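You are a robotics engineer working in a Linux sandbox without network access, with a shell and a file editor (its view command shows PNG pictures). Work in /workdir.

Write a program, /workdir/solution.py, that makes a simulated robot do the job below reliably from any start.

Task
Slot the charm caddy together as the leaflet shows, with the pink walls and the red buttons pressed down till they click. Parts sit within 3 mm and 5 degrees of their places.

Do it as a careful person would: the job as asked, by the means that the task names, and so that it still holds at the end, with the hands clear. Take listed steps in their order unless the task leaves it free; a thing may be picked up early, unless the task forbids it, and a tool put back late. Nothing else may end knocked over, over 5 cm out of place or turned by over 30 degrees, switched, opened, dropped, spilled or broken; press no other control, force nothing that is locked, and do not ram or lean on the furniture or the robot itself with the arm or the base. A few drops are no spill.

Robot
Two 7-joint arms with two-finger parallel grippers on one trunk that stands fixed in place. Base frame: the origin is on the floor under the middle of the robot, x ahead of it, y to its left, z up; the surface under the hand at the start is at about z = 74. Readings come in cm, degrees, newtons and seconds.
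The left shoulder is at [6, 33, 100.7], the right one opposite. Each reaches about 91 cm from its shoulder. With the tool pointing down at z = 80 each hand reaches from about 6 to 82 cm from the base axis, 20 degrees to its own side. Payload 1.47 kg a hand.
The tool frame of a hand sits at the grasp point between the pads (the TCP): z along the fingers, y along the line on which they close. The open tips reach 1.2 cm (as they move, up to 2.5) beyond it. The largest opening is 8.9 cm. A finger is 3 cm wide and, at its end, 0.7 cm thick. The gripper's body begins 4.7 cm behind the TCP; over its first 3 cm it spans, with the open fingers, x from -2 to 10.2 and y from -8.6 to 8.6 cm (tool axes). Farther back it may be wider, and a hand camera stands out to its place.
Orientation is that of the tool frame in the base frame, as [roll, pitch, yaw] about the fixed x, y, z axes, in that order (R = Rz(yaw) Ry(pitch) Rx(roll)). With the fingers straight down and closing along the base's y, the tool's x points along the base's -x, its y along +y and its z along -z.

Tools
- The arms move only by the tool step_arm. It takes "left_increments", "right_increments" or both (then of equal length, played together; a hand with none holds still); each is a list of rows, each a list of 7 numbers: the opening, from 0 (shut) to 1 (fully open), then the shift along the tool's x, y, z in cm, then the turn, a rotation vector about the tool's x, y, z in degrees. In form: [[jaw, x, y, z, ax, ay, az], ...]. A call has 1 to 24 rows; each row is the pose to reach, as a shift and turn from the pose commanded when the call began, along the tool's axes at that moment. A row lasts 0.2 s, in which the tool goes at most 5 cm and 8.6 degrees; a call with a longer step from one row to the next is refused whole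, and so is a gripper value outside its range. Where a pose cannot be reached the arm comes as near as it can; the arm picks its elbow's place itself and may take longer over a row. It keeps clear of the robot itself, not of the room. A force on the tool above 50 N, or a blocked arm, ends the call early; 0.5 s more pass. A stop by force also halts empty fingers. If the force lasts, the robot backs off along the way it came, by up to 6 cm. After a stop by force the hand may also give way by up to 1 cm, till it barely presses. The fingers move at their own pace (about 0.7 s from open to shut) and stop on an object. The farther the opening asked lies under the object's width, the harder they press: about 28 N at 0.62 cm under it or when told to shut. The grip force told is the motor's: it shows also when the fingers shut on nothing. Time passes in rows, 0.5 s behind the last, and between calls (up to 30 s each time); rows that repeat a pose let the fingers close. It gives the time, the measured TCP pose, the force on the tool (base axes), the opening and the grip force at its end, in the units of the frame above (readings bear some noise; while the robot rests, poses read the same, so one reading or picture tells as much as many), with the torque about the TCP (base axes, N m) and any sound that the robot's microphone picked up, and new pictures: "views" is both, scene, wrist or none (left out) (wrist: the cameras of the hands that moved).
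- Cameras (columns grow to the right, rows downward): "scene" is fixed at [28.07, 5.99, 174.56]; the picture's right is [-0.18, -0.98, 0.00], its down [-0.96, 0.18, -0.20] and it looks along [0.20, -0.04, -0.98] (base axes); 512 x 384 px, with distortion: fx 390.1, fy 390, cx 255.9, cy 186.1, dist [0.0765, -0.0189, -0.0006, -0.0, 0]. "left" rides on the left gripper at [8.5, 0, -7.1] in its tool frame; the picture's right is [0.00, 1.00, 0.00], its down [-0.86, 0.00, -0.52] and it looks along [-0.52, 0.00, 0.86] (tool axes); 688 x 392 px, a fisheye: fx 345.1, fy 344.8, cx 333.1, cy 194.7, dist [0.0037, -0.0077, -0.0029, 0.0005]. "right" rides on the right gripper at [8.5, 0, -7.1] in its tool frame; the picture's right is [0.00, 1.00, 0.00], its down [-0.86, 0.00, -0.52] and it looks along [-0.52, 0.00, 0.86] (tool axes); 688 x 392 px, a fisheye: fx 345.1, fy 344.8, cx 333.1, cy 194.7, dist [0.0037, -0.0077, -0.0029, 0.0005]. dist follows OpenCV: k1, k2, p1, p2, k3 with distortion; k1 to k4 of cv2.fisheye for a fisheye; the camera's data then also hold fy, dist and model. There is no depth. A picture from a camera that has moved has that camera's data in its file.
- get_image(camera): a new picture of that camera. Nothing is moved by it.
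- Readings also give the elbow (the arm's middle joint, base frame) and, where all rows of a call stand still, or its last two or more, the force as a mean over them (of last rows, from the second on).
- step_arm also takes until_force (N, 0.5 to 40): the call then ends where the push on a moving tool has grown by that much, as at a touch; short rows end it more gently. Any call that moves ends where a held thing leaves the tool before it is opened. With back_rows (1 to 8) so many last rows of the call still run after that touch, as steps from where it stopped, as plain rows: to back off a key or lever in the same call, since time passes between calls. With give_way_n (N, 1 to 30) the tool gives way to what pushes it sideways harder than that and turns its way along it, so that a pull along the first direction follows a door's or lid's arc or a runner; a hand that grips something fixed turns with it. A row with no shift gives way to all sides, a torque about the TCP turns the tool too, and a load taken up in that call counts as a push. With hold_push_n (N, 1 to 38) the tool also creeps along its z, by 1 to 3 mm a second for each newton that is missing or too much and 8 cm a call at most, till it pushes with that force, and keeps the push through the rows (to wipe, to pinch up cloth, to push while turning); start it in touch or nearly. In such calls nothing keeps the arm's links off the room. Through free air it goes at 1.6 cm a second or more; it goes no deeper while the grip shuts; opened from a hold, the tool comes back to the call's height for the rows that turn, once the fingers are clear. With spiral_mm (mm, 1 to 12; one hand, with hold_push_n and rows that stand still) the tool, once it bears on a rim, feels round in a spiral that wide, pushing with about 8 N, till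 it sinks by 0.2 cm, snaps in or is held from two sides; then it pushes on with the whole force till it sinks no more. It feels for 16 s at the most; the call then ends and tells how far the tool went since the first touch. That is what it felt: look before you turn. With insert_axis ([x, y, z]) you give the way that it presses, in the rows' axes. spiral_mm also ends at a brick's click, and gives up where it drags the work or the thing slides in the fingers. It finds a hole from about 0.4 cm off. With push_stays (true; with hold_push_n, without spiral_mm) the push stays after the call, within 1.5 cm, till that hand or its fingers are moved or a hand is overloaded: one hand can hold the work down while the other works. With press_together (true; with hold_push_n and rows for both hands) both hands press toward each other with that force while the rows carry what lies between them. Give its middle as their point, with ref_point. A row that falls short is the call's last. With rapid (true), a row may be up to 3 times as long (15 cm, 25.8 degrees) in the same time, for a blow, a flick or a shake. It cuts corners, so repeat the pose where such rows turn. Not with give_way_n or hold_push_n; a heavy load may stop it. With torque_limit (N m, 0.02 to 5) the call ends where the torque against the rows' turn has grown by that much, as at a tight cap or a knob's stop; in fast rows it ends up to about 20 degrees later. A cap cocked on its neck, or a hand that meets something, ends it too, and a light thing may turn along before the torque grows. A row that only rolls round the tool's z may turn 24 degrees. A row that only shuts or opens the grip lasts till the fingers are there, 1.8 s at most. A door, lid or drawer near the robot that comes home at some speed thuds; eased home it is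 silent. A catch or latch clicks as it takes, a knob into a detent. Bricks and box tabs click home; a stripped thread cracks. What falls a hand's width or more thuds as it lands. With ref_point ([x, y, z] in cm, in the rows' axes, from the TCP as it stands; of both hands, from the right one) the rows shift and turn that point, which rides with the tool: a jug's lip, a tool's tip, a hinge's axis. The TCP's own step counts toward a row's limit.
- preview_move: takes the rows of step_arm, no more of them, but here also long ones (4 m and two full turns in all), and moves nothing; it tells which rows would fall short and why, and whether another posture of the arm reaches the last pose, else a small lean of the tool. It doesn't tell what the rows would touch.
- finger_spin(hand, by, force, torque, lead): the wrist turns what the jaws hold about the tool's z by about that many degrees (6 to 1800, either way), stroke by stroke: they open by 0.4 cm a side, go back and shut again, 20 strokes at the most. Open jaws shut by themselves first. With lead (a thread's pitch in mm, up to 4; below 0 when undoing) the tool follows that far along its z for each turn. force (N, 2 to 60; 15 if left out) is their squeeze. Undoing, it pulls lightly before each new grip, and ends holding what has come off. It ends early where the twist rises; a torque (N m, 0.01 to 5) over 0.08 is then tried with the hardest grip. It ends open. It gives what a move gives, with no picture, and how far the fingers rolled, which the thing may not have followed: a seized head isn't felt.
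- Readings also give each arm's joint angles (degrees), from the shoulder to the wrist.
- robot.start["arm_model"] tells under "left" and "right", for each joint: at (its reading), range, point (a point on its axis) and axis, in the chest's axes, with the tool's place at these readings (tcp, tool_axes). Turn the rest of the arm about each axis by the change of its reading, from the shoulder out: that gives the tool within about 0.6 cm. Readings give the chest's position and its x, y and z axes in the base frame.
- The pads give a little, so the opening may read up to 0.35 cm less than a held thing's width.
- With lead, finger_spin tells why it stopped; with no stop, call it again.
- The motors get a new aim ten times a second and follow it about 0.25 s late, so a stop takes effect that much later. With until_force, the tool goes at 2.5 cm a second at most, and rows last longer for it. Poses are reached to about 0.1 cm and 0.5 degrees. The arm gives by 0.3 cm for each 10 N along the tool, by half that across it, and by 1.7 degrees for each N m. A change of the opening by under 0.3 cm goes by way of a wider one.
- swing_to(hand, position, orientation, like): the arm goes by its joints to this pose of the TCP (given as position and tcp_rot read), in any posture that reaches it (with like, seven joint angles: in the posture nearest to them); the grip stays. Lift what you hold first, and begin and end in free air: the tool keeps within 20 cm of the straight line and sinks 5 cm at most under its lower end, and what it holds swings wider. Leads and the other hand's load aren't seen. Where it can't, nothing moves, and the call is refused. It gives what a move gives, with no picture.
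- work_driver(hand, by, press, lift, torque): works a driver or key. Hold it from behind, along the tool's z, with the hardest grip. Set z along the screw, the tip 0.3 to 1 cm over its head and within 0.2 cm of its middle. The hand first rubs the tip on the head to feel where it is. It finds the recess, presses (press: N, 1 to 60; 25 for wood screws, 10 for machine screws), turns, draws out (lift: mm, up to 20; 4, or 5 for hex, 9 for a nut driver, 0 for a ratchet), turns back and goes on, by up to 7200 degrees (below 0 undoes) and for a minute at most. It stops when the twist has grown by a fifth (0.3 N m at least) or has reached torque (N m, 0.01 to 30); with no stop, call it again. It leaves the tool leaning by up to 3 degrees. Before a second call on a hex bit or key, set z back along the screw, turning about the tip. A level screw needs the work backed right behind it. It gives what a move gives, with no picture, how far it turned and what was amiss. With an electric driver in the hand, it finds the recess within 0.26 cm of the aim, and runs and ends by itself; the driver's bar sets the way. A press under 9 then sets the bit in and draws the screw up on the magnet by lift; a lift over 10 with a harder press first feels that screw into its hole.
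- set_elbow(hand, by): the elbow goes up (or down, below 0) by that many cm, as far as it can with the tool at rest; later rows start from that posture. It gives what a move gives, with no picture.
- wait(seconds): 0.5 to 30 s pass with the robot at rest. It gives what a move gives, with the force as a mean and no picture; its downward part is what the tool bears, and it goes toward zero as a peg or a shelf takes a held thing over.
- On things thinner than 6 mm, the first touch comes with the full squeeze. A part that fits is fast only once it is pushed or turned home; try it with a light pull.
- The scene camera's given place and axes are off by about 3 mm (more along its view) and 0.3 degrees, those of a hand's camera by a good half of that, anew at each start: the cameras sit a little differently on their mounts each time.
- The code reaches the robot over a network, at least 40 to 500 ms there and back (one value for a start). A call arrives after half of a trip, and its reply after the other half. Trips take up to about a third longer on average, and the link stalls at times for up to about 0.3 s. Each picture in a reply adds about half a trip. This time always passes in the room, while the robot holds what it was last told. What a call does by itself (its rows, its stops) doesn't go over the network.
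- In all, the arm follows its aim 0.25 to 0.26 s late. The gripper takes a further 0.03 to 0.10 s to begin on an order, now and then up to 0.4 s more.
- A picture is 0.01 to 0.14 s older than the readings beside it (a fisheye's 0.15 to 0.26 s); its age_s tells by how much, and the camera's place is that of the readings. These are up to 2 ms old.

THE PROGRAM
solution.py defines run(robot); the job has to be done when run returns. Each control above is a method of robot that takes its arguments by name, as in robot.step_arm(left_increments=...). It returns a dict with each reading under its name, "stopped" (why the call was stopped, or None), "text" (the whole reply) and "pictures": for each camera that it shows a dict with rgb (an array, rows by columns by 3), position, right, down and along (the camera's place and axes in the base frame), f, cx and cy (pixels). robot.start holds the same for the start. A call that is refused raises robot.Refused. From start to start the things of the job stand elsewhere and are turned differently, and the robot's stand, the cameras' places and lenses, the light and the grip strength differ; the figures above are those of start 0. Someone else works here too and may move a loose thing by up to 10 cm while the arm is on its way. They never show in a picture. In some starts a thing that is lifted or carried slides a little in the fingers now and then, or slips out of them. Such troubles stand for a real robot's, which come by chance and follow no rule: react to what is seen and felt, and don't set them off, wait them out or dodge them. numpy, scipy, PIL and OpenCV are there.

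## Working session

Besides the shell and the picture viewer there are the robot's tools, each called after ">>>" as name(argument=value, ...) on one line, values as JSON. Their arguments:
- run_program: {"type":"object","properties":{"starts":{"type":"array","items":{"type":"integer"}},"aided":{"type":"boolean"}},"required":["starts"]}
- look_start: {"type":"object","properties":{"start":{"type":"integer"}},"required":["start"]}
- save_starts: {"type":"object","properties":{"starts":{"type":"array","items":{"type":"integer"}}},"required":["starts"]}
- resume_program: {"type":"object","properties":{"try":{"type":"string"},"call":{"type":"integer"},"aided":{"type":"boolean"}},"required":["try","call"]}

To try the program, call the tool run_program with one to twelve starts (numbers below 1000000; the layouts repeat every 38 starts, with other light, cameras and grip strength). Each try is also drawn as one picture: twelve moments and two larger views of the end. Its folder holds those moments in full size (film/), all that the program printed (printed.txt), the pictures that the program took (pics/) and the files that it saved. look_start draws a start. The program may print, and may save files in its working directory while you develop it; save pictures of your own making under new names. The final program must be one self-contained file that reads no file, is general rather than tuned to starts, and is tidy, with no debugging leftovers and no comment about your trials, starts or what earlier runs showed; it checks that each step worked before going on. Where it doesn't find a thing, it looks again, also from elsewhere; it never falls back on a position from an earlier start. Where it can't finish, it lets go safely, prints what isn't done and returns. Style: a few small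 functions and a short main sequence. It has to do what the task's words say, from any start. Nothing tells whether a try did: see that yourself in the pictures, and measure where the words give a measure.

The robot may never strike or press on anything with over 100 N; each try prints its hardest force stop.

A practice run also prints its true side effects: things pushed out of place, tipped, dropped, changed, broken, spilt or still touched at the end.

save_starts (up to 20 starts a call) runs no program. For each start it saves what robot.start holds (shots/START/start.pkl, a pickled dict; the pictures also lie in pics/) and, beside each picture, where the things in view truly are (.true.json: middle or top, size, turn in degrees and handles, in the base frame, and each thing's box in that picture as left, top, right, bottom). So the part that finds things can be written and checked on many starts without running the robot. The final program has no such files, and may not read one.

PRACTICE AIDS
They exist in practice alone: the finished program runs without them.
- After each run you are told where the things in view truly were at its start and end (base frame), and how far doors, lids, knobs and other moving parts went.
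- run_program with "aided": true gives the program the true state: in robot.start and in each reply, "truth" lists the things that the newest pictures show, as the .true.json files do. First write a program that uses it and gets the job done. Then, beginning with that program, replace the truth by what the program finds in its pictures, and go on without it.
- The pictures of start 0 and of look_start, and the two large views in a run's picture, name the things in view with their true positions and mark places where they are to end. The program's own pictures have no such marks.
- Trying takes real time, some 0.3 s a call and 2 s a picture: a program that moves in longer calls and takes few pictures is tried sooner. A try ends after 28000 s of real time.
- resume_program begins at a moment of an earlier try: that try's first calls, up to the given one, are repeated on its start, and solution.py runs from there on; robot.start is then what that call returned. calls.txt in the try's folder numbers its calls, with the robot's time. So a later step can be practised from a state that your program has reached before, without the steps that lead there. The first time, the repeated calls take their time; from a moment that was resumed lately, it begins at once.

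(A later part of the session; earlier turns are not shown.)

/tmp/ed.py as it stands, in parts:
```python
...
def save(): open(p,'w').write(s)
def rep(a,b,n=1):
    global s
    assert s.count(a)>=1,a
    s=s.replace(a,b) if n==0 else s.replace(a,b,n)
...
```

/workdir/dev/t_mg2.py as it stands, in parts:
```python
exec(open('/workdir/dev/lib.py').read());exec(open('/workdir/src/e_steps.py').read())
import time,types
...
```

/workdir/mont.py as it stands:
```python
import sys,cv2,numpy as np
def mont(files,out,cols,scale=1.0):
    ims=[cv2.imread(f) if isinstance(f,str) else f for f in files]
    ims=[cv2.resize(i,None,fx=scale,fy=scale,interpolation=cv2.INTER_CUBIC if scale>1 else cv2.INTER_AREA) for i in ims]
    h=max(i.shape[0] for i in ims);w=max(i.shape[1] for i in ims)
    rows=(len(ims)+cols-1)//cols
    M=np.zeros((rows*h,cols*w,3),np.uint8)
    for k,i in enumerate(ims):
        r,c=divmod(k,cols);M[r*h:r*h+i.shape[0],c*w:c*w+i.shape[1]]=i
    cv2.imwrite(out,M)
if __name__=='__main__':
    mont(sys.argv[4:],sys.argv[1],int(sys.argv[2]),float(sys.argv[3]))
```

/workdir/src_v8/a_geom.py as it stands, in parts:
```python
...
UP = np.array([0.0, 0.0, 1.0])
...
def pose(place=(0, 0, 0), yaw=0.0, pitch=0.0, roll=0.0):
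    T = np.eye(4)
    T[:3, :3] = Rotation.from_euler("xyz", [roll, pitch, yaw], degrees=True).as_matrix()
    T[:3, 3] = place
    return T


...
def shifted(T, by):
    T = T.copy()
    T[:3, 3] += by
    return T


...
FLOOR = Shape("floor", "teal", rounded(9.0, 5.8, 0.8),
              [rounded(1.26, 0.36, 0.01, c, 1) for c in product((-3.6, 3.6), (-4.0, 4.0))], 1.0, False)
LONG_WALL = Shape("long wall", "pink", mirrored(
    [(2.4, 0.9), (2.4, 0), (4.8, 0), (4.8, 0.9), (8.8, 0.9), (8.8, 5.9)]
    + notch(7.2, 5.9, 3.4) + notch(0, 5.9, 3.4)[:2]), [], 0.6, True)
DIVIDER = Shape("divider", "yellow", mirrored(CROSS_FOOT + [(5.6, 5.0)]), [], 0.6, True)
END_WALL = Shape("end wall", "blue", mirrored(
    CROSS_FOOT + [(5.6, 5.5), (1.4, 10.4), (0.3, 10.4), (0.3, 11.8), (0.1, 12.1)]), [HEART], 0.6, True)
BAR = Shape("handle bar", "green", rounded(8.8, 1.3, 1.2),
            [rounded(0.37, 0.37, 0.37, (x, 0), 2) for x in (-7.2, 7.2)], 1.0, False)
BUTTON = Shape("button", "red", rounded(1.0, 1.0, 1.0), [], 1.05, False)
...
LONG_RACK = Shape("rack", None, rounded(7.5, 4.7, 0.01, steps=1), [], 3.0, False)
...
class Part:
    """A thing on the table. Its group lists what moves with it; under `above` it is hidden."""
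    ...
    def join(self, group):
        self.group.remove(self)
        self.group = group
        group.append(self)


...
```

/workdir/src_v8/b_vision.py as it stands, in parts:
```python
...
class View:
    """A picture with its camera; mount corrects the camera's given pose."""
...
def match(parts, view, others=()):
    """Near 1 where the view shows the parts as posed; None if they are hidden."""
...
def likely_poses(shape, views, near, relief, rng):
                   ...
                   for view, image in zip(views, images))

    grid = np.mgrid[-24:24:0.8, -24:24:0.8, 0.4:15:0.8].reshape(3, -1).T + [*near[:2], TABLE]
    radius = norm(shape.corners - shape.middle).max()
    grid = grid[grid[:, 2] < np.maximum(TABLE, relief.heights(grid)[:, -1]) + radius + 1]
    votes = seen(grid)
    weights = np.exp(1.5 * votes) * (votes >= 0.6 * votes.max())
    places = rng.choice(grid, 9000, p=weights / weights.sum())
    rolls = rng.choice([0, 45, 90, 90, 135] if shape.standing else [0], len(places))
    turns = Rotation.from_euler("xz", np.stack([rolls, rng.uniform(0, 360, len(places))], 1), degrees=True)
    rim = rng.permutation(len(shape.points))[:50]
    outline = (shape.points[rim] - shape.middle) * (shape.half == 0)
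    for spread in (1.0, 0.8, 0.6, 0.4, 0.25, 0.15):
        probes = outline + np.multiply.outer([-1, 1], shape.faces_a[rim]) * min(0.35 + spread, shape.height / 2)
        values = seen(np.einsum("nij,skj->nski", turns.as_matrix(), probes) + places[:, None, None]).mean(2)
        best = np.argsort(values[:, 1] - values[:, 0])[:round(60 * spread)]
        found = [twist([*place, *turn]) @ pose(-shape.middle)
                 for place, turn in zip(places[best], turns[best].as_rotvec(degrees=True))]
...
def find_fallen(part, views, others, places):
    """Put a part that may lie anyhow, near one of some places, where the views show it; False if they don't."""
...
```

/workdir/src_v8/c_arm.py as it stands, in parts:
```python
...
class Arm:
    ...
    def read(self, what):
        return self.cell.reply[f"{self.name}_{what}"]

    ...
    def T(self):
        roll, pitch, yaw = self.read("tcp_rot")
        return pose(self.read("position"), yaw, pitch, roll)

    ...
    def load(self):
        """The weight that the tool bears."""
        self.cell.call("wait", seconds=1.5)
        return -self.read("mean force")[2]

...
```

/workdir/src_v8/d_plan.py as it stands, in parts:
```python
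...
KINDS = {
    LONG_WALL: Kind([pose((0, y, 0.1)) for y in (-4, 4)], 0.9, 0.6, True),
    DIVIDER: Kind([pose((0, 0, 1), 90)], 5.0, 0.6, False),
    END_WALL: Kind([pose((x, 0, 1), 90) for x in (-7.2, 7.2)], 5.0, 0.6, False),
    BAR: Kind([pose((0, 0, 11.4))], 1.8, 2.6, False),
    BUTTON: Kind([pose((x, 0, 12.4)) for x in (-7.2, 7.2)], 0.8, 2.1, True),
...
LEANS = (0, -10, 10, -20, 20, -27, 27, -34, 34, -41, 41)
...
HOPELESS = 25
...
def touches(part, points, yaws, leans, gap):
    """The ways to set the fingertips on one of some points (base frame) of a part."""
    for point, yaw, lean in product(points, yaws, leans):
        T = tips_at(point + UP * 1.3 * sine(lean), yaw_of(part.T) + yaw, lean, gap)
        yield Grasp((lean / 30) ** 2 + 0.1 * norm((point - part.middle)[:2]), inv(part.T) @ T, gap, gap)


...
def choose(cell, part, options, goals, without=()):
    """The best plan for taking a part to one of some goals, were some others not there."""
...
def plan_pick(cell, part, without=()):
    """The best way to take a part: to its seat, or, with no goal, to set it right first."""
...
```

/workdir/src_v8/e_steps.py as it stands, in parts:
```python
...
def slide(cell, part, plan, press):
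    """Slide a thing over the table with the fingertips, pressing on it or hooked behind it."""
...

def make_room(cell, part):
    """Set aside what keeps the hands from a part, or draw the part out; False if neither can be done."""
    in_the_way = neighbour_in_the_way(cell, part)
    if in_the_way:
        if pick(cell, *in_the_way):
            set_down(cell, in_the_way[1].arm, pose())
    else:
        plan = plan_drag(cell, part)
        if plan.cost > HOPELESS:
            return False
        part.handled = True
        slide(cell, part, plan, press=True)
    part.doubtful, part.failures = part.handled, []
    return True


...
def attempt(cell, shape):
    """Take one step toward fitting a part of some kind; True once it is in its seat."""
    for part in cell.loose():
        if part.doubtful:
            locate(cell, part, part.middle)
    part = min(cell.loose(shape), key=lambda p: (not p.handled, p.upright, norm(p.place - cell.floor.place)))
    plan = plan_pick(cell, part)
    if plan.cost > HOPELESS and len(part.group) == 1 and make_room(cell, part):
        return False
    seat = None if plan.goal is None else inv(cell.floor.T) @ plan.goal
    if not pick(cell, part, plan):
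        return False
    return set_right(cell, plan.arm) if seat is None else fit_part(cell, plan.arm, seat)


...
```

>>> run_program(starts=[126,127,128,129,130,131,132,133,134,135,136,137])

```text
start 126: the program ran to its end; ended at 656 s after 324 calls; force stops 0; side effects: none; picture: runs/026_start126/film.png
truly, at the start (base frame, cm): caddy floor middle [64.0, 12.0, 74.5], turned -90.0 degrees; divider middle [70.4, -8.7, 77.7], turned -63.0 degrees; end wall middle [72.7, -13.2, 81.3], turned -63.0 degrees; end wall middle [68.1, -4.3, 81.3], turned -63.0 degrees; handle bar middle [54.6, 28.6, 74.5], turned -20.0 degrees; long wall middle [69.0, 32.4, 78.1], turned -87.0 degrees; long wall middle [74.0, 32.7, 78.1], turned -87.0 degrees; locking button middle [47.2, 14.0, 74.7], turned -28.0 degrees; locking button middle [75.9, 13.8, 74.7], turned 105.0 degrees; address label middle [62.3, 55.5, 81.5], turned -90.0 degrees; slotted block middle [71.5, 32.5, 75.5], turned -87.0 degrees; flower head middle [58.1, -52.7, 74.6], turned -59.0 degrees; label feeder middle [66.1, 55.5, 77.7], turned -90.0 degrees; flower head middle [58.2, -44.0, 74.6], turned 3.0 degrees; flower head middle [67.2, -52.3, 74.6], turned 34.0 degrees; flower head middle [67.0, -44.2, 74.6], turned -90.0 degrees
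truly, at the end (base frame, cm): caddy floor middle [54.2, 3.2, 74.5], turned -105.0 degrees; divider middle [54.2, 3.2, 77.5], turned -105.0 degrees; end wall middle [52.4, -3.8, 81.1], turned -104.0 degrees; end wall middle [55.9, 10.2, 81.1], turned -105.0 degrees; handle bar middle [54.2, 3.2, 86.0], turned -104.0 degrees; long wall middle [58.1, 2.2, 77.1], turned -104.0 degrees; long wall middle [50.3, 4.2, 77.1], turned -104.0 degrees; locking button middle [56.0, 10.2, 87.2], turned -13.0 degrees; locking button middle [52.4, -3.8, 87.2], turned 60.0 degrees; flower head middle [58.2, -44.0, 74.6], turned 3.0 degrees; address label middle [62.3, 55.5, 81.5], turned -90.0 degrees; flower head middle [58.1, -52.7, 74.6], turned -59.0 degrees; label feeder middle [66.1, 55.5, 77.7], turned -90.0 degrees

start 127: the program ran to its end; ended at 507 s after 251 calls; force stops 0; side effects: none; picture: runs/026_start127/film.png
truly, at the start (base frame, cm): caddy floor middle [59.0, 7.0, 74.5], turned -90.0 degrees; divider middle [65.4, -14.9, 77.7], turned -80.0 degrees; end wall middle [66.2, -19.8, 81.3], turned -80.0 degrees; end wall middle [64.5, -10.0, 81.3], turned -80.0 degrees; handle bar middle [42.6, 2.0, 74.5], turned 118.0 degrees; long wall middle [58.3, 31.1, 78.1], turned -91.0 degrees; long wall middle [63.3, 31.1, 78.1], turned -91.0 degrees; locking button middle [48.3, -23.0, 74.7], turned 176.0 degrees; locking button middle [72.0, 9.2, 74.7], turned -109.0 degrees; slotted block middle [60.8, 31.1, 75.5], turned -91.0 degrees; address label middle [57.3, 50.5, 81.5], turned -90.0 degrees; slotted block middle [65.4, -14.9, 75.5], turned 10.0 degrees; label feeder middle [61.1, 50.5, 77.7], turned -90.0 degrees; flower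 head middle [62.2, -40.6, 74.6], turned -28.0 degrees
truly, at the end (base frame, cm): caddy floor middle [59.3, 6.6, 74.5], turned -90.0 degrees; divider middle [59.3, 6.6, 77.5], turned -90.0 degrees; end wall middle [59.3, 13.8, 81.1], turned -90.0 degrees; end wall middle [59.3, -0.6, 81.1], turned -90.0 degrees; handle bar middle [59.3, 6.6, 86.0], turned 90.0 degrees; long wall middle [63.3, 6.6, 77.1], turned -90.0 degrees; long wall middle [55.3, 6.6, 77.1], turned -90.0 degrees; locking button middle [59.3, 13.8, 87.2], turned -154.0 degrees; locking button middle [59.3, -0.6, 87.2], turned -140.0 degrees; address label middle [57.3, 50.5, 81.5], turned -90.0 degrees; flower head middle [53.2, -49.0, 74.6], turned 3.0 degrees; flower head middle [53.1, -57.7, 74.6], turned -59.0 degrees; label feeder middle [61.1, 50.5, 77.7], turned -90.0 degrees; slotted block middle [60.6, 31.1, 75.5], turned -91.0 degrees; flower head middle [62.2, -40.6, 74.6], turned -28.0 degrees; flower head middle [62.0, -49.2, 74.6], turned -90.0 degrees

start 128: the program ran to its end; ended at 563 s after 289 calls; force stops 0; side effects: none; picture: runs/026_start128/film.png
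truly, at the start (base frame, cm): caddy floor middle [62.4, -0.4, 74.5], turned -98.0 degrees; divider middle [63.7, -24.8, 77.7], turned -82.0 degrees; end wall middle [64.4, -29.7, 81.3], turned -82.0 degrees; end wall middle [62.9, -19.8, 81.3], turned -82.0 degrees; handle bar middle [45.0, 3.9, 74.5], turned -142.0 degrees; long wall middle [64.2, 21.1, 78.1], turned -113.0 degrees; long wall middle [68.8, 19.2, 78.1], turned -113.0 degrees; locking button middle [38.5, -12.2, 74.7], turned -71.0 degrees; locking button middle [43.3, -10.2, 74.7], turned -32.0 degrees; slotted block middle [63.7, -24.8, 75.5], turned 8.0 degrees; flower head middle [62.2, -50.5, 74.6], turned -28.0 degrees; leaflet middle [87.9, -9.9, 87.3], turned -96.0 degrees; leaf collar middle [71.0, -53.0, 74.7], turned -106.0 degrees; flower head middle [53.2, -58.9, 74.6], turned 3.0 degrees; address label middle [57.3, 40.5, 81.5], turned -90.0 degrees; flower head middle [62.1, -59.2, 74.6], turned -90.0 degrees
truly, at the end (base frame, cm): caddy floor middle [62.6, -0.1, 74.5], turned -98.0 degrees; divider middle [62.6, -0.1, 77.5], turned -98.0 degrees; end wall middle [61.6, -7.3, 81.1], turned -98.0 degrees; end wall middle [63.6, 7.0, 81.1], turned -98.0 degrees; handle bar middle [62.6, -0.1, 86.0], turned -98.0 degrees; long wall middle [58.6, 0.5, 77.1], turned -98.0 degrees; long wall middle [66.5, -0.6, 77.1], turned -98.0 degrees; locking button middle [61.6, -7.3, 87.2], turned -78.0 degrees; locking button middle [63.6, 7.0, 87.2], turned -10.0 degrees; address label middle [57.3, 40.5, 81.5], turned -90.0 degrees; label feeder middle [61.1, 40.5, 77.7], turned -90.0 degrees; blue tape gun middle [54.9, 55.4, 76.9], turned 10.0 degrees; flower head middle [53.2, -58.9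, 74.6], turned 3.0 degrees; flower head middle [62.2, -50.5, 74.6], turned -28.0 degrees; flower head middle [53.2, -67.6, 74.6], turned -59.0 degrees; flower head middle [62.1, -59.2, 74.6], turned -90.0 degrees
truly, parts that move: brown carton right bottom flap turns from 90 (shut) to 0 (open) degrees: -0 at the start, -0 to -0 on the way, -0 at the end

start 129: the program ran to its end; ended at 1762 s after 661 calls; force stops 0; side effects: none; picture: runs/026_start129/film.png
truly, at the start (base frame, cm): caddy floor middle [63.5, 8.1, 74.5], turned 120.0 degrees; divider middle [69.1, -12.4, 77.7], turned -100.0 degrees; end wall middle [68.2, -17.3, 81.3], turned -100.0 degrees; end wall middle [70.0, -7.5, 81.3], turned -100.0 degrees; handle bar middle [47.6, 33.0, 74.5], turned 114.0 degrees; long wall middle [60.1, 30.7, 78.1], turned -80.0 degrees; long wall middle [65.0, 31.6, 78.1], turned -80.0 degrees; locking button middle [43.6, -3.7, 74.7], turned 117.0 degrees; locking button middle [80.3, -20.3, 74.7], turned 66.0 degrees; flower head middle [58.1, -57.7, 74.6], turned -59.0 degrees; slotted block middle [62.5, 31.2, 75.5], turned -80.0 degrees; flower head middle [58.2, -49.0, 74.6], turned 3.0 degrees; flower head middle [67.2, -57.3, 74.6], turned 34.0 degrees; address label middle [62.3, 50.5, 81.5], turned -90.0 degrees; flower head middle [67.0, -49.2, 74.6], turned -90.0 degrees; leaf collar middle [76.0, -65.0, 74.7], turned -78.0 degrees
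truly, at the end (base frame, cm): caddy floor middle [63.7, 7.9, 74.5], turned 121.0 degrees; divider middle [63.7, 8.0, 77.5], turned -59.0 degrees; end wall middle [60.0, 14.1, 81.1], turned -59.0 degrees; end wall middle [67.3, 1.7, 81.1], turned -59.0 degrees; handle bar middle [49.6, 33.5, 75.3], turned 123.0 degrees; long wall middle [67.1, 10.0, 77.1], turned -59.0 degrees; long wall middle [60.2, 5.9, 77.1], turned -59.0 degrees; locking button middle [43.6, -3.7, 74.7], turned 117.0 degrees; locking button middle [80.3, -20.3, 74.7], turned 66.0 degrees; address label middle [62.3, 50.5, 81.5], turned -90.0 degrees; flower head middle [58.2, -49.0, 74.6], turned 3.0 degrees; flower head middle [58.1, -57.7, 74.6], turned -59.0 degrees; slotted block middle [62.7, 31.2, 75.5], turned -80.0 degrees; label feeder middle [66.1, 50.5, 77.7], turned -90.0 degrees
Not finished: the handle bar could not be fitted. Still to be fitted: handle bar, button, button.

start 130: the program ran to its end; ended at 561 s after 282 calls; force stops 0; side effects: none; picture: runs/026_start130/film.png
truly, at the start (base frame, cm): caddy floor middle [62.0, -7.2, 74.5], turned -71.0 degrees; divider middle [67.3, -30.0, 77.7], turned -91.0 degrees; end wall middle [67.2, -35.0, 81.3], turned -91.0 degrees; end wall middle [67.3, -25.0, 81.3], turned -91.0 degrees; handle bar middle [45.9, -6.3, 74.5], turned -68.0 degrees; long wall middle [61.7, 14.4, 78.1], turned -86.0 degrees; long wall middle [66.7, 14.8, 78.1], turned -86.0 degrees; locking button middle [43.3, -26.0, 74.7], turned -164.0 degrees; locking button middle [46.3, -34.5, 74.7], turned 88.0 degrees; slotted block middle [64.2, 14.6, 75.5], turned -86.0 degrees; address label middle [57.3, 35.5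, 81.5], turned -90.0 degrees; label feeder middle [61.1, 35.5, 77.7], turned -90.0 degrees; leaflet middle [85.9, 0.0, 87.3], turned -93.0 degrees; slotted block middle [67.3, -30.0, 75.5], turned -1.0 degrees
truly, at the end (base frame, cm): caddy floor middle [62.5, -7.2, 74.5], turned -72.0 degrees; divider middle [62.5, -7.2, 77.5], turned -72.0 degrees; end wall middle [60.2, -0.4, 81.1], turned -72.0 degrees; end wall middle [64.7, -14.1, 81.1], turned -72.0 degrees; handle bar middle [62.5, -7.2, 86.0], turned -72.0 degrees; long wall middle [66.3, -6.0, 77.1], turned -72.0 degrees; long wall middle [58.7, -8.5, 77.1], turned -72.0 degrees; locking button middle [64.7, -14.1, 87.2], turned -176.0 degrees; locking button middle [60.2, -0.4, 87.2], turned 135.0 degrees; address label middle [57.3, 35.5, 81.5], turned -90.0 degrees; blue tape gun middle [54.9, 50.4, 76.9], turned 10.0 degrees; label feeder middle [61.1, 35.5, 77.7], turned -90.0 degrees; brown carton right bottom flap middle [45.2, 68.5, 74.4], turned to -0.0 degrees (shut 90.0, open 0.0); flower head middle [53.2, -63.9, 74.6], turned 3.0 degrees; brown carton back bottom flap middle [44.8, 71.5, 75.1], turned to 0.0 degrees (shut 90.0, open 0.0); flower head middle [62.2, -55.5, 74.6], turned -28.0 degrees
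truly, parts that move: brown carton right bottom flap turns from 90 (shut) to 0 (open) degrees: -0 at the start, -0 to -0 on the way, -0 at the end; brown carton back bottom flap turns from 90 (shut) to 0 (open) degrees: 0 at the start, 0 to 0 on the way, 0 at the end; brown carton right wall turns from 90 (shut) to 0 (open) degrees: 2 at the start, 2 to 2 on the way, 2 at the end

start 131: the program ran to its end; ended at 582 s after 260 calls; force stops 0; side effects: none; picture: runs/026_start131/film.png
truly, at the start (base frame, cm): caddy floor middle [65.6, 2.2, 74.5], turned -179.0 degrees; divider middle [70.7, -21.7, 77.7], turned -90.0 degrees; end wall middle [70.8, -26.7, 81.3], turned -90.0 degrees; end wall middle [70.7, -16.7, 81.3], turned -90.0 degrees; handle bar middle [47.1, 21.0, 74.5], turned 113.0 degrees; long wall middle [61.0, 22.5, 78.1], turned -94.0 degrees; long wall middle [66.0, 22.2, 78.1], turned -94.0 degrees; locking button middle [47.8, -21.6, 74.7], turned 3.0 degrees; locking button middle [51.3, 0.7, 74.7], turned 8.0 degrees; slotted block middle [63.5, 22.4, 75.5], turned -94.0 degrees; flower head middle [58.2, -67.6, 74.6], turned -59.0 degrees; flower head middle [58.2, -58.9, 74.6], turned 3.0 degrees; address label middle [62.3, 40.5, 81.5], turned -90.0 degrees; flower head middle [67.2, -67.3, 74.6], turned 34.0 degrees; flower head middle [67.1, -59.2, 74.6], turned -90.0 degrees; label feeder middle [66.1, 40.5, 77.7], turned -90.0 degrees
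truly, at the end (base frame, cm): caddy floor middle [64.1, 0.9, 74.5], turned 141.0 degrees; divider middle [64.1, 0.9, 77.5], turned -40.0 degrees; end wall middle [58.5, 5.4, 81.1], turned -39.0 degrees; end wall middle [69.7, -3.7, 81.1], turned -39.0 degrees; handle bar middle [64.1, 0.9, 86.0], turned 141.0 degrees; long wall middle [61.6, -2.2, 77.1], turned -39.0 degrees; long wall middle [66.6, 4.0, 77.1], turned -39.0 degrees; locking button middle [58.5, 5.5, 87.2], turned 24.0 degrees; locking button middle [69.7, -3.7, 87.2], turned -31.0 degrees; address label middle [62.3, 40.5, 81.5], turned -90.0 degrees; flower head middle [58.2, -58.9, 74.6], turned 3.0 degrees; blue tape gun middle [59.9, 55.4, 76.9], turned 10.0 degrees; label feeder middle [66.1, 40.5, 77.7], turned -90.0 degrees

start 132: the program ran to its end; ended at 642 s after 335 calls; force stops 0; side effects: none; picture: runs/026_start132/film.png
truly, at the start (base frame, cm): caddy floor middle [56.4, 12.1, 74.5], turned 18.0 degrees; divider middle [50.3, -10.9, 77.7], turned -99.0 degrees; end wall middle [49.5, -15.8, 81.3], turned -99.0 degrees; end wall middle [51.0, -6.0, 81.3], turned -99.0 degrees; handle bar middle [38.9, 13.8, 74.5], turned -111.0 degrees; long wall middle [52.0, 33.0, 78.1], turned -101.0 degrees; long wall middle [56.9, 32.0, 78.1], turned -101.0 degrees; locking button middle [61.6, -20.5, 74.7], turned -7.0 degrees; locking button middle [39.3, -2.3, 74.7], turned 34.0 degrees; slotted block middle [50.3, -10.9, 75.5], turned -9.0 degrees; slotted block middle [54.4, 32.5, 75.5], turned -101.0 degrees; address label middle [57.3, 50.5, 81.5], turned -90.0 degrees; label feeder middle [61.1, 50.5, 77.7], turned -90.0 degrees; flower head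 middle [62.2, -40.6, 74.6], turned -28.0 degrees; leaflet middle [82.0, 11.5, 87.3], turned -93.0 degrees; blue tape gun middle [54.9, 65.4, 76.9], turned 10.0 degrees
truly, at the end (base frame, cm): caddy floor middle [54.0, 6.4, 74.5], turned -10.0 degrees; divider middle [54.0, 6.4, 77.5], turned 170.0 degrees; end wall middle [46.9, 7.6, 81.1], turned -10.0 degrees; end wall middle [61.1, 5.2, 81.1], turned -10.0 degrees; handle bar middle [54.0, 6.4, 86.0], turned 170.0 degrees; long wall middle [53.3, 2.5, 77.1], turned 170.0 degrees; long wall middle [54.7, 10.3, 77.1], turned 170.0 degrees; locking button middle [46.8, 7.6, 87.2], turned 43.0 degrees; locking button middle [61.1, 5.2, 87.2], turned 25.0 degrees; address label middle [57.3, 50.5, 81.5], turned -90.0 degrees; flower head middle [53.2, -49.0, 74.6], turned 3.0 degrees; slotted block middle [54.8, 32.5, 75.5], turned -100.0 degrees; flower head middle [53.1, -57.7, 74.6], turned -59.0 degrees; label feeder middle [61.1, 50.5, 77.7], turned -90.0 degrees; flower head middle [62.2, -40.6, 74.6], turned -28.0 degrees; flower head middle [62.0, -49.2, 74.6], turned -90.0 degrees

start 133: the program ran to its end; ended at 734 s after 315 calls; force stops 0; side effects: none; picture: runs/026_start133/film.png
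truly, at the start (base frame, cm): caddy floor middle [65.9, 6.2, 74.5], turned -109.0 degrees; divider middle [71.1, -17.1, 77.7], turned -104.0 degrees; end wall middle [69.8, -21.9, 81.3], turned -104.0 degrees; end wall middle [72.3, -12.2, 81.3], turned -104.0 degrees; handle bar middle [52.1, 29.0, 74.5], turned 67.0 degrees; long wall middle [63.3, 27.8, 78.1], turned -87.0 degrees; long wall middle [68.3, 28.0, 78.1], turned -87.0 degrees; locking button middle [52.9, -14.0, 74.7], turned 159.0 degrees; locking button middle [51.6, 3.4, 74.7], turned -28.0 degrees; address label middle [62.3, 45.5, 81.5], turned -90.0 degrees; flower head middle [58.1, -62.7, 74.6], turned -59.0 degrees; flower head middle [58.2, -54.0, 74.6], turned 3.0 degrees; flower head middle [67.2, -62.3, 74.6], turned 34.0 degrees; label feeder middle [66.1, 45.5, 77.7], turned -90.0 degrees; flower head middle [67.0, -54.2, 74.6], turned -90.0 degrees; slotted block middle [65.8, 27.9, 75.5], turned -87.0 degrees
truly, at the end (base frame, cm): caddy floor middle [62.1, 6.0, 74.5], turned -80.0 degrees; divider middle [62.1, 6.0, 77.5], turned -80.0 degrees; end wall middle [60.8, 13.0, 81.1], turned -80.0 degrees; end wall middle [63.4, -1.1, 81.1], turned -80.0 degrees; handle bar middle [62.1, 6.0, 86.0], turned 100.0 degrees; long wall middle [66.0, 6.7, 77.1], turned -80.0 degrees; long wall middle [58.2, 5.2, 77.1], turned -79.0 degrees; locking button middle [60.8, 13.0, 87.2], turned -160.0 degrees; locking button middle [63.4, -1.1, 87.2], turned -18.0 degrees; address label middle [62.3, 45.5, 81.5], turned -90.0 degrees; flower head middle [58.2, -54.0, 74.6], turned 3.0 degrees; label feeder middle [66.1, 45.5, 77.7], turned -90.0 degrees; flower head middle [58.1, -62.7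, 74.6], turned -59.0 degrees; blue tape gun middle [59.9, 60.4, 76.9], turned 10.0 degrees

start 134: the program ran to its end; ended at 520 s after 250 calls; force stops 0; side effects: none; picture: runs/026_start134/film.png
truly, at the start (base frame, cm): caddy floor middle [60.2, 3.8, 74.5], turned -10.0 degrees; divider middle [54.1, -14.5, 77.7], turned -77.0 degrees; end wall middle [55.3, -19.3, 81.3], turned -77.0 degrees; end wall middle [53.0, -9.6, 81.3], turned -77.0 degrees; handle bar middle [50.8, 22.0, 74.5], turned 84.0 degrees; long wall middle [57.9, 32.0, 78.1], turned -99.0 degrees; long wall middle [62.8, 31.2, 78.1], turned -99.0 degrees; locking button middle [35.8, -3.8, 74.7], turned -27.0 degrees; locking button middle [80.4, -12.9, 74.7], turned 94.0 degrees; slotted block middle [54.1, -14.5, 75.5], turned 13.0 degrees; slotted block middle [60.3, 31.6, 75.5], turned -99.0 degrees; address label middle [57.3, 50.5, 81.5], turned -90.0 degrees; label feeder middle [61.1, 50.5, 77.7], turned -90.0 degrees; flower head middle [62.2, -40.5, 74.6], turned -28.0 degrees; flower head middle [53.2, -48.9, 74.6], turned 3.0 degrees
truly, at the end (base frame, cm): caddy floor middle [60.7, 3.9, 74.5], turned -11.0 degrees; divider middle [60.7, 3.9, 77.5], turned -11.0 degrees; end wall middle [53.6, 5.2, 81.1], turned -11.0 degrees; end wall middle [67.8, 2.5, 81.1], turned -11.0 degrees; handle bar middle [60.7, 3.9, 86.0], turned -11.0 degrees; long wall middle [59.9, -0.1, 77.1], turned 169.0 degrees; long wall middle [61.4, 7.8, 77.1], turned 170.0 degrees; locking button middle [53.6, 5.2, 87.2], turned -37.0 degrees; locking button middle [67.8, 2.5, 87.2], turned 84.0 degrees; address label middle [57.3, 50.5, 81.5], turned -90.0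 degrees; flower head middle [53.2, -48.9, 74.6], turned 3.0 degrees; flower head middle [53.2, -57.6, 74.6], turned -59.0 degrees; label feeder middle [61.1, 50.5, 77.7], turned -90.0 degrees; slotted block middle [60.3, 31.6, 75.5], turned -99.0 degrees; flower head middle [62.2, -40.5, 74.6], turned -28.0 degrees; flower head middle [62.1, -49.2, 74.6], turned -90.0 degrees

start 135: the program ran to its end; ended at 558 s after 289 calls; force stops 0; side effects: none; picture: runs/026_start135/film.png
truly, at the start (base frame, cm): caddy floor middle [55.0, -4.2, 74.5], turned 94.0 degrees; divider middle [57.9, -23.6, 77.7], turned -85.0 degrees; end wall middle [58.3, -28.6, 81.3], turned -85.0 degrees; end wall middle [57.5, -18.6, 81.3], turned -85.0 degrees; handle bar middle [41.0, 14.8, 74.5], turned 31.0 degrees; long wall middle [59.1, 16.8, 78.1], turned -62.0 degrees; long wall middle [63.5, 19.2, 78.1], turned -62.0 degrees; locking button middle [66.4, -12.0, 74.7], turned 29.0 degrees; locking button middle [44.0, -8.1, 74.7], turned 145.0 degrees; slotted block middle [61.3, 18.0, 75.5], turned -62.0 degrees; slotted block middle [57.9, -23.6, 75.5], turned 5.0 degrees; address label middle [57.3, 40.5, 81.5], turned -90.0 degrees; label feeder middle [61.1, 40.5, 77.7], turned -90.0 degrees
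truly, at the end (base frame, cm): caddy floor middle [55.3, -4.4, 74.5], turned 93.0 degrees; divider middle [55.3, -4.4, 77.5], turned -87.0 degrees; end wall middle [54.9, 2.8, 81.1], turned -87.0 degrees; end wall middle [55.6, -11.6, 81.1], turned -87.0 degrees; handle bar middle [55.2, -4.4, 86.0], turned 93.0 degrees; long wall middle [59.3, -4.2, 77.1], turned -87.0 degrees; long wall middle [51.3, -4.6, 77.1], turned -87.0 degrees; locking button middle [54.9, 2.8, 87.2], turned 33.0 degrees; locking button middle [55.6, -11.6, 87.2], turned 148.0 degrees; address label middle [57.3, 40.5, 81.5], turned -90.0 degrees; label feeder middle [61.1, 40.5, 77.7], turned -90.0 degrees; blue tape gun middle [54.9, 55.4, 76.9], turned 10.0 degrees; flower head middle [53.2, -58.9, 74.6], turned 3.0 degrees; flower head middle [62.2, -50.5, 74.6], turned -28.0 degrees; slotted block middle [57.9, -23.6, 75.5], turned 5.0 degrees; flower head middle [53.2, -67.6, 74.6], turned -59.0 degrees
truly, parts that move: brown carton right bottom flap turns from 90 (shut) to 0 (open) degrees: -0 at the start, -0 to -0 on the way, -0 at the end

start 136: the program ran to its end; ended at 566 s after 296 calls; force stops 0; side effects: none; picture: runs/026_start136/film.png
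truly, at the start (base frame, cm): caddy floor middle [73.1, 8.9, 74.5], turned -36.0 degrees; divider middle [70.2, -16.5, 77.7], turned -94.0 degrees; end wall middle [69.8, -21.5, 81.3], turned -94.0 degrees; end wall middle [70.6, -11.5, 81.3], turned -94.0 degrees; handle bar middle [50.3, 3.5, 74.5], turned 90.0 degrees; long wall middle [76.2, 31.5, 78.1], turned -99.0 degrees; long wall middle [81.2, 30.8, 78.1], turned -99.0 degrees; locking button middle [56.6, 1.6, 74.7], turned -113.0 degrees; locking button middle [57.8, -16.3, 74.7], turned 169.0 degrees; slotted block middle [70.2, -16.5, 75.5], turned -4.0 degrees; flower head middle [72.2, -40.5, 74.6], turned -28.0 degrees; flower head middle [63.2, -48.9, 74.6], turned 3.0 degrees; address label middle [67.3, 50.5, 81.5], turned -90.0 degrees; flower head middle [72.1, -49.2, 74.6], turned -90.0 degrees; leaf collar middle [81.0, -43.0, 74.7], turned -106.0 degrees
truly, at the end (base frame, cm): caddy floor middle [64.8, 7.2, 74.5], turned -49.0 degrees; divider middle [64.8, 7.3, 77.5], turned -49.0 degrees; end wall middle [60.1, 12.6, 81.1], turned -49.0 degrees; end wall middle [69.6, 1.8, 81.1], turned -49.0 degrees; handle bar middle [64.9, 7.2, 86.0], turned 131.0 degrees; long wall middle [67.9, 9.9, 77.1], turned -49.0 degrees; long wall middle [61.8, 4.6, 77.1], turned -49.0 degrees; locking button middle [69.6, 1.8, 87.2], turned -141.0 degrees; locking button middle [60.1, 12.6, 87.2], turned 179.0 degrees; address label middle [67.3, 50.5, 81.5], turned -90.0 degrees; flower head middle [63.2, -48.9, 74.6], turned 3.0 degrees; flower head middle [63.2, -57.6, 74.6], turned -59.0 degrees

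start 137: the program ran to its end; ended at 542 s after 284 calls; force stops 0; side effects: none; picture: runs/026_start137/film.png
truly, at the start (base frame, cm): caddy floor middle [63.4, 0.7, 74.5], turned 84.0 degrees; divider middle [66.3, -23.3, 77.7], turned -74.0 degrees; end wall middle [67.6, -28.1, 81.3], turned -74.0 degrees; end wall middle [65.0, -18.5, 81.3], turned -74.0 degrees; handle bar middle [43.6, 4.2, 74.5], turned -101.0 degrees; long wall middle [57.6, 19.8, 78.1], turned -60.0 degrees; long wall middle [61.9, 22.4, 78.1], turned -60.0 degrees; locking button middle [49.8, -5.6, 74.7], turned 105.0 degrees; locking button middle [51.7, -32.9, 74.7], turned 0.0 degrees; slotted block middle [59.8, 21.1, 75.5], turned -60.0 degrees; address label middle [57.3, 40.5, 81.5], turned -90.0 degrees; label feeder middle [61.1, 40.5, 77.7], turned -90.0 degrees; flower head middle [53.2, -58.9, 74.6], turned 3.0 degrees; flower head middle [53.2, -67.6, 74.6], turned -59.0 degrees
truly, at the end (base frame, cm): caddy floor middle [63.7, 0.5, 74.5], turned 83.0 degrees; divider middle [63.7, 0.5, 77.5], turned -97.0 degrees; end wall middle [62.9, -6.7, 81.1], turned -97.0 degrees; end wall middle [64.6, 7.6, 81.1], turned -97.0 degrees; handle bar middle [63.7, 0.5, 86.0], turned -97.0 degrees; long wall middle [67.7, 0.0, 77.1], turned -97.0 degrees; long wall middle [59.7, 0.9, 77.1], turned -97.0 degrees; locking button middle [64.6, 7.6, 87.2], turned 128.0 degrees; locking button middle [62.9, -6.7, 87.2], turned 21.0 degrees; address label middle [57.3, 40.5, 81.5], turned -90.0 degrees; flower head middle [53.2, -58.9, 74.6], turned 3.0 degrees; label feeder middle [61.1, 40.5, 77.7], turned -90.0 degrees; blue tape gun middle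 [54.9, 55.4, 76.9], turned 10.0 degrees; flower head middle [62.2, -50.5, 74.6], turned -28.0 degrees; flower head middle [53.2, -67.6, 74.6], turned -59.0 degrees; flower head middle [62.1, -59.2, 74.6], turned -90.0 degrees
truly, parts that move: brown carton right bottom flap turns from 90 (shut) to 0 (open) degrees: -0 at the start, -0 to -0 on the way, -0 at the end
```

View /workdir/runs/026_start129/film.png

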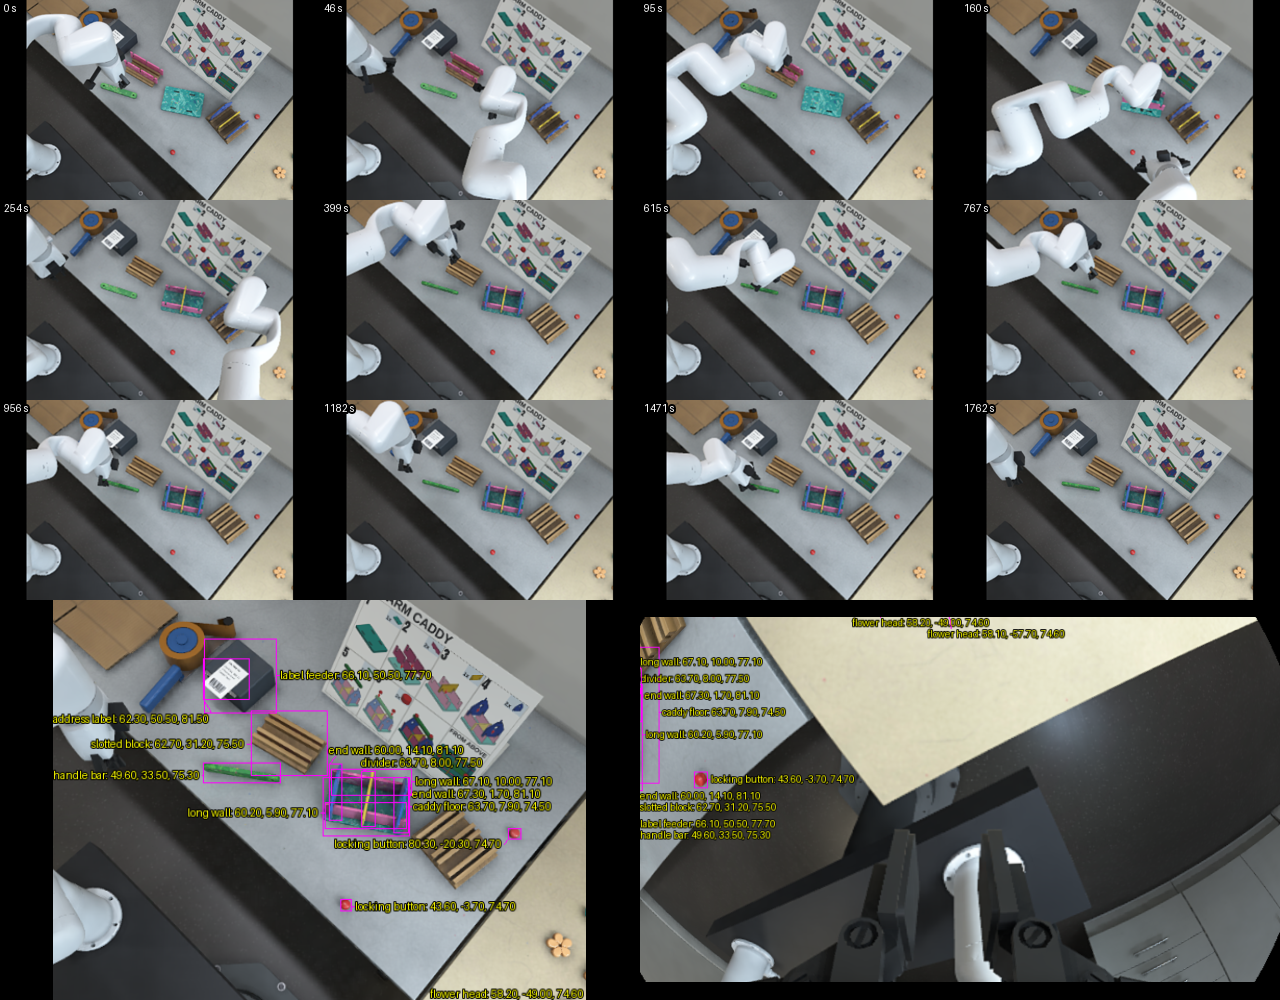

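```bash
cd /workdir && cat > dev/pz.py <<'E'
import glob,json,re,os,sys
for r in sys.argv[1:]:
    fs=[f for f in sorted(glob.glob(r+'/pics/*.json')) if 'true' not in f]
    out=[]
    for f in fs:
        j=json.load(open(f)); b=os.path.basename(f)
        out.append('%s%s%.0f'%(b[:3]+':' if len(sys.argv)==2 else '',b.split('_')[1][0],j['position'][2]))
    print(r,len(fs),' '.join(out))
E
python3 dev/pz.py runs/026_start129
```

```text
runs/026_start129 187 000:l107 000:r107 000:s190 004:l115 013:r115 016:s190 019:r105 021:r94 025:r95 033:l105 035:l94 039:l98 042:l98 046:l92 059:r100 060:l93 063:r100 064:l89 071:r100 075:l97 078:l92 091:r100 092:l92 094:r100 095:l89 101:r100 107:l102 111:l95 123:r100 124:l101 126:r101 127:l98 136:r101 140:r103 144:r98 155:l101 156:r103 159:l101 160:r100 168:l101 172:r103 175:r98 187:l101 188:r103 190:l101 191:r100 199:l101 203:l93 207:l88 217:l105 220:l105 222:l105 224:l93 226:l93 229:l93 241:l105 243:l105 245:l105 248:l93 250:l93 252:l93 264:l105 266:l105 269:l105 271:l93 273:l93 275:l93 287:l105 289:l105 292:l105 294:l93 296:l93 298:l93 310:l105 312:l105 314:l105 317:l93 319:l93 321:l93 332:l105 334:l105 336:l105 338:l93 340:l93 342:l93 354:l105 356:l105 358:l105 360:l93 363:l93 365:l93 376:l105 379:l105 381:l105 383:l93 385:l93 387:l93 400:l105 402:l105 404:l105 406:l93 408:l93 410:l93 422:l105 424:l105 426:l105 428:l93 430:l93 433:l93 445:l105 447:l105 449:l105 452:l93 454:l93 456:l93 466:l105 468:l105 470:l105 473:l93 475:l93 477:l93 488:l105 490:l105 493:l105 495:l93 497:l93 499:l93 510:l105 512:l105 515:l105 517:l93 519:l93 521:l93 532:l105 534:l105 536:l105 539:l93 541:l93 543:l93 555:l105 557:l105 559:l105 561:l93 564:l93 566:l93 577:l105 579:l105 581:l105 583:l93 585:l93 587:l93 599:l105 601:l105 603:l105 605:l93 607:l93 609:l93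 621:l105 623:l105 625:l105 627:l93 629:l93 631:l93 641:l105 643:l105 645:l105 647:l93 650:l93 652:l93 663:l105 665:l105 668:l105 670:l94 672:l93 675:l93 687:l105 689:l105 691:l105 693:l93 695:l94 697:l93 708:l105 710:l105 713:l105 715:l93 717:l93 719:l93
```

```bash
cd /workdir && cat dev/x_flip.py dev/x_back.py | head -80; cat dev/data.py; sed -n 195,215p runs/026_start129/calls.txt; cat runs/026_start129/pics/217_left.json | head -c 700
```

```text
# ---- test rig: turn the buttons over, then set them right
def assemble(cell):
    survey(cell, cell.groups)
    cell.back = cell.obstacles()[:, 0].max() + 3
    cell.bench = cv2.convexHull(cell.obstacles()[:, :2].astype(np.float32))
    for arm in cell.arms[::-1]:
        calibrate(cell, arm)
    for button in cell.loose(BUTTON)[:1]:
        button.handled = True
        for k in range(7):
            locate(cell, button, button.middle)
            if k < 2: button.T = button.T @ pose(2 * BUTTON.middle, roll=180)
            elif button.upright: break
            plan = plan_pick(cell, button)
            try:
                if pick(cell, button, plan): set_right(cell, plan.arm)
            except Dropped as drop: release(drop.arm)


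def assemble(cell):
    arm = cell.arms[1]
    survey(cell, cell.groups)
    T = [t for t in cell.reply['truth'] if t['name'] == 'end wall']
    rack = cell.groups[2]
    wall = min([p for p in rack if p.shape is END_WALL], key=lambda p: -p.place[1])
    out = unit((wall.place - rack[-1].place) * [1, 1, 0])
    t = min(T, key=lambda t: norm(t['centre'] - wall.middle))
    peg = np.array([*t['centre'][:2], t['centre'][2] + 6.05])
    yaw = np.degrees(np.arctan2(-out[1], -out[0]))
    arm.opening = 3.9
    first = True
    for x in (-5.0, -5.7, -6.5, -7.5, -9):
        row = []
        for y in (-3.5, -2.5, -1.5, 0, 1.5, 2.5, 3.5):
            G = tool((0, 0, 0), yaw)
            G = shifted(G, peg - G[:3, :3] @ [x, y, -3.5])
            if first: go_over(cell, arm, G); first = False
            arm.move(G, until_force=4)
            free = arm.shift(-UP * 6.8, 0.4, until_force=2.5)
            row.append(' -- ' if free else '%.1f' % (arm.T[2, 3] - peg[2]))
            arm.move(G)
        print('x', x, row)
    clicked = True
import glob,json,pickle,sys
sys.path.insert(0,'/workdir')
from mont import mont
NAMES={'caddy floor':FLOOR,'long wall':LONG_WALL,'divider':DIVIDER,'end wall':END_WALL,'handle bar':BAR,'locking button':BUTTON}
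def true_parts(T):
    out=[]
    for t in T:
        s=NAMES.get(t['name'])
        if s is None: continue
        yaw=t['yaw']+(90 if s in(DIVIDER,END_WALL) else 0)
        out.append(Part(s,pose(np.array(t['centre'])-s.middle,yaw)))
    return out
def samples(cams=('scene','left','right')):
    for s in range(38):
        st=pickle.load(open(f'/workdir/shots/{s}/start.pkl','rb'))
        T={}
        for c in ('scene','left','right'):
            for x in json.load(open(f'/workdir/shots/{s}/pics/000_{c}.true.json'))['things']: T[(x['name'],tuple(x['centre']))]=x
        for c in cams: yield f's{s}{c}',st['pictures'][c],list(T.values())
    for d in sorted(glob.glob('/workdir/runs/00[89]_*')):
        S=pickle.load(open(d+'/shots.pkl','rb'));T={}
        for x in S:
            for t in x['truth']: T[(t['name'],tuple(t['centre']))]=t
        for x in S:
            if x['cam'] in cams: yield d.split('_')[-1]+x['cam'],x['pic'],list(T.values())
195 444.2 s step_arm
196 445.8 s step_arm
197 447.9 s step_arm
198 449.9 s step_arm
199 452.8 s step_arm
200 453.1 s get_image
201 457.8 s step_arm
202 458.1 s get_image
203 463.0 s step_arm
204 463.3 s get_image
205 469.1 s step_arm
206 469.4 s get_image
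207 474.3 s step_arm
208 474.6 s get_image
209 479.5 s step_arm
210 479.9 s get_image
211 491.2 s step_arm
212 494.1 s step_arm
213 497.6 s step_arm
214 499.8 s step_arm
215 502.1 s step_arm
{"position": [39.39, 47.36, 105.02], "right": [0.8651, 0.5016, -0.0006], "down": [0.4297, -0.7407, 0.5164], "along": [0.2586, -0.447, -0.8563], "f": 345.1, "cx": 333.1, "cy": 194.7, "fy": 344.8, "dist": [0.0037, -0.0077, -0.0029, 0.0005], "model": "fisheye", "age_s": 0.171}
```

```bash
cd /workdir && python3 - <<'E'
exec(open('/tmp/ed.py').read())
load('b_vision.py')
rep('''    rolls = rng.choice([0, 45, 90, 90, 135] if shape.standing else [0], len(places))
''','''    rolls = rng.choice({BUTTON: [0], BAR: [0, 90]}.get(shape, [0, 45, 90, 90, 135]), len(places))
''')
save()
load('e_steps.py')
rep('''def make_room(cell, part):''','''def topple(cell, bar):
    """Push a bar that stands on its edge over, from the side that has more room; False if neither has."""
    plans = []
    for way in (bar.T[:3, 2] * [1, 1, 0], bar.T[:3, 2] * [-1, -1, 0]):
        behind = touches(bar, [bar.middle + UP * 0.5 - 2.6 * way], range(0, 360, 45), LEANS[:5], 0.0)
        plans.append(choose(cell, bar, behind, [shifted(bar.T, 3.6 * way)]))
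    plan = min(plans, key=lambda plan: plan.cost)
    if plan.cost < HOPELESS:
        slide(cell, bar, plan, press=False)
        bar.doubtful = True
    return plan.cost < HOPELESS


def make_room(cell, part):''')
rep('''    plan = plan_pick(cell, part)
    if plan.cost > HOPELESS''','''    if shape is BAR and abs(part.T[2, 1]) > 0.7 and topple(cell, part):
        return False
    plan = plan_pick(cell, part)
    if plan.cost > HOPELESS''')
save()
E
cat > dev/t_bar.py <<'E'
__name__='x';exec(open('/workdir/dev/t_plan.py').read())
from PIL import Image
np.set_printoptions(precision=2,suppress=True)
def view(run,n):
    f=glob.glob(f'{run}/pics/{n:03d}_*.png')[0];j=json.load(open(f[:-4]+'.json'));j['rgb']=np.array(Image.open(f).convert('RGB'));return View(j)
r='runs/026_start129'
F=pose((63.7,7.9,74),121)
others=[Part(FLOOR,F)]+[Part(s,F@seat) for s in (LONG_WALL,DIVIDER,END_WALL) for seat in KINDS[s].seats]+[Part(LONG_RACK,pose((62.7,31.2,74),-80))]
for ns in [(217,220,222,224,226,229),(241,243,245,248,250,252),(354,356,358,360,363,365),(555,557,559,561,564,566)]:
    V=[view(r,n) for n in ns]
    p=Part(BAR,pose((48,33,80),114))
    a=find_fallen(p,V[:3],others,[p.middle]);print(a,p.middle,p.T[2,:3],end=' | ')
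    a=find_fallen(p,V[3:]+V[:3],others,[p.middle]);print(a,p.middle,p.T[2,:3],[round(match([p],v,others),2) for v in V])
E
python3 dev/t_bar.py; cat dev/t_loc.py | head -40
```

```text
True [49.27 33.43 74.92] [-0. -0.  1.] | True [49.19 33.4  75.16] [ 0. -0.  1.] [np.float64(0.48), np.float64(0.64), np.float64(0.73), np.float64(0.76), np.float64(0.76), np.float64(0.42)]
True [49.02 33.36 74.93] [-0.  0.  1.] | True [48.98 33.29 75.11] [0. 0. 1.] [np.float64(0.72), np.float64(0.66), np.float64(0.45), np.float64(0.41), np.float64(0.76), np.float64(0.77)]
True [49.45 33.59 75.02] [-0. -0.  1.] | True [49.4  33.56 75.16] [ 0. -0.  1.] [np.float64(0.72), np.float64(0.68), np.float64(0.45), np.float64(0.41), np.float64(0.76), np.float64(0.75)]
True [50.22 33.76 75.02] [-0. -0.  1.] | True [50.14 33.69 75.2 ] [ 0. -0.  1.] [np.float64(0.71), np.float64(0.67), np.float64(0.45), np.float64(0.43), np.float64(0.77), np.float64(0.76)]
# first stage of every recorded locate, again
exec(open('/workdir/dev/lib.py').read())
import re,time
from multiprocessing import Pool
NM={'long wall':'long wall','divider':'divider','end wall':'end wall','handle bar':'handle bar','button':'locking button'}
def one(run):
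    S=pickle.load(open(run+'/shots.pkl','rb'));L=open(run+'/log.txt').read().split('\n');out=[];prev=None
    for k,l in enumerate(L):
        if '> locate' not in l: continue
        if not any('DROPPED' in x for x in L[max(0,k-4):k]): continue
        name=l.split('locate')[1].strip()
        idx=[int(x.split()[2]) for x in L[k:k+200] if ' pic ' in x][:9]
        s=S[idx[0]];ps=[Part(SH[n],T,a) for n,T,a in s['parts']]
        [p for p in ps if p.shape is LONG_RACK][1].shape=END_RACK
        part=max([p for j,p in enumerate(ps) if p.shape.name==name and j not in s['placed']],key=lambda p:p.middle[2])
        others=[p for p in ps if p is not part];near=part.middle;t0=time.time()
        r=find_fallen(part,[view_of(S[i]) for i in idx[:3]],others,[near]);st=1
        if not r and S[idx[5]]['cam']=='scene':
            r=find_fallen(part,[view_of(S[i]) for i in idx[3:9]],others,[near,(58,22),(58,-22)]);st=2
        tr=[t for i in idx for t in S[i]['truth'] or [] if t['name']==NM[name]]
        t=min(tr,key=lambda t:norm(t['centre']-part.middle))
        out.append('%s %s %s stage %d %s err %.2f tilt %.0f/%d  %.0fs'%(run[5:],name,r,st,part.middle,norm(t['centre']-part.middle),np.degrees(np.arccos(np.clip(part.T[2,2],-1,1))),t['tilt'],time.time()-t0))
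    return out
if __name__=='__main__':
    for o in Pool(2).imap(one,sys.argv[1:]):
        for l in o: print(l,flush=True)
```

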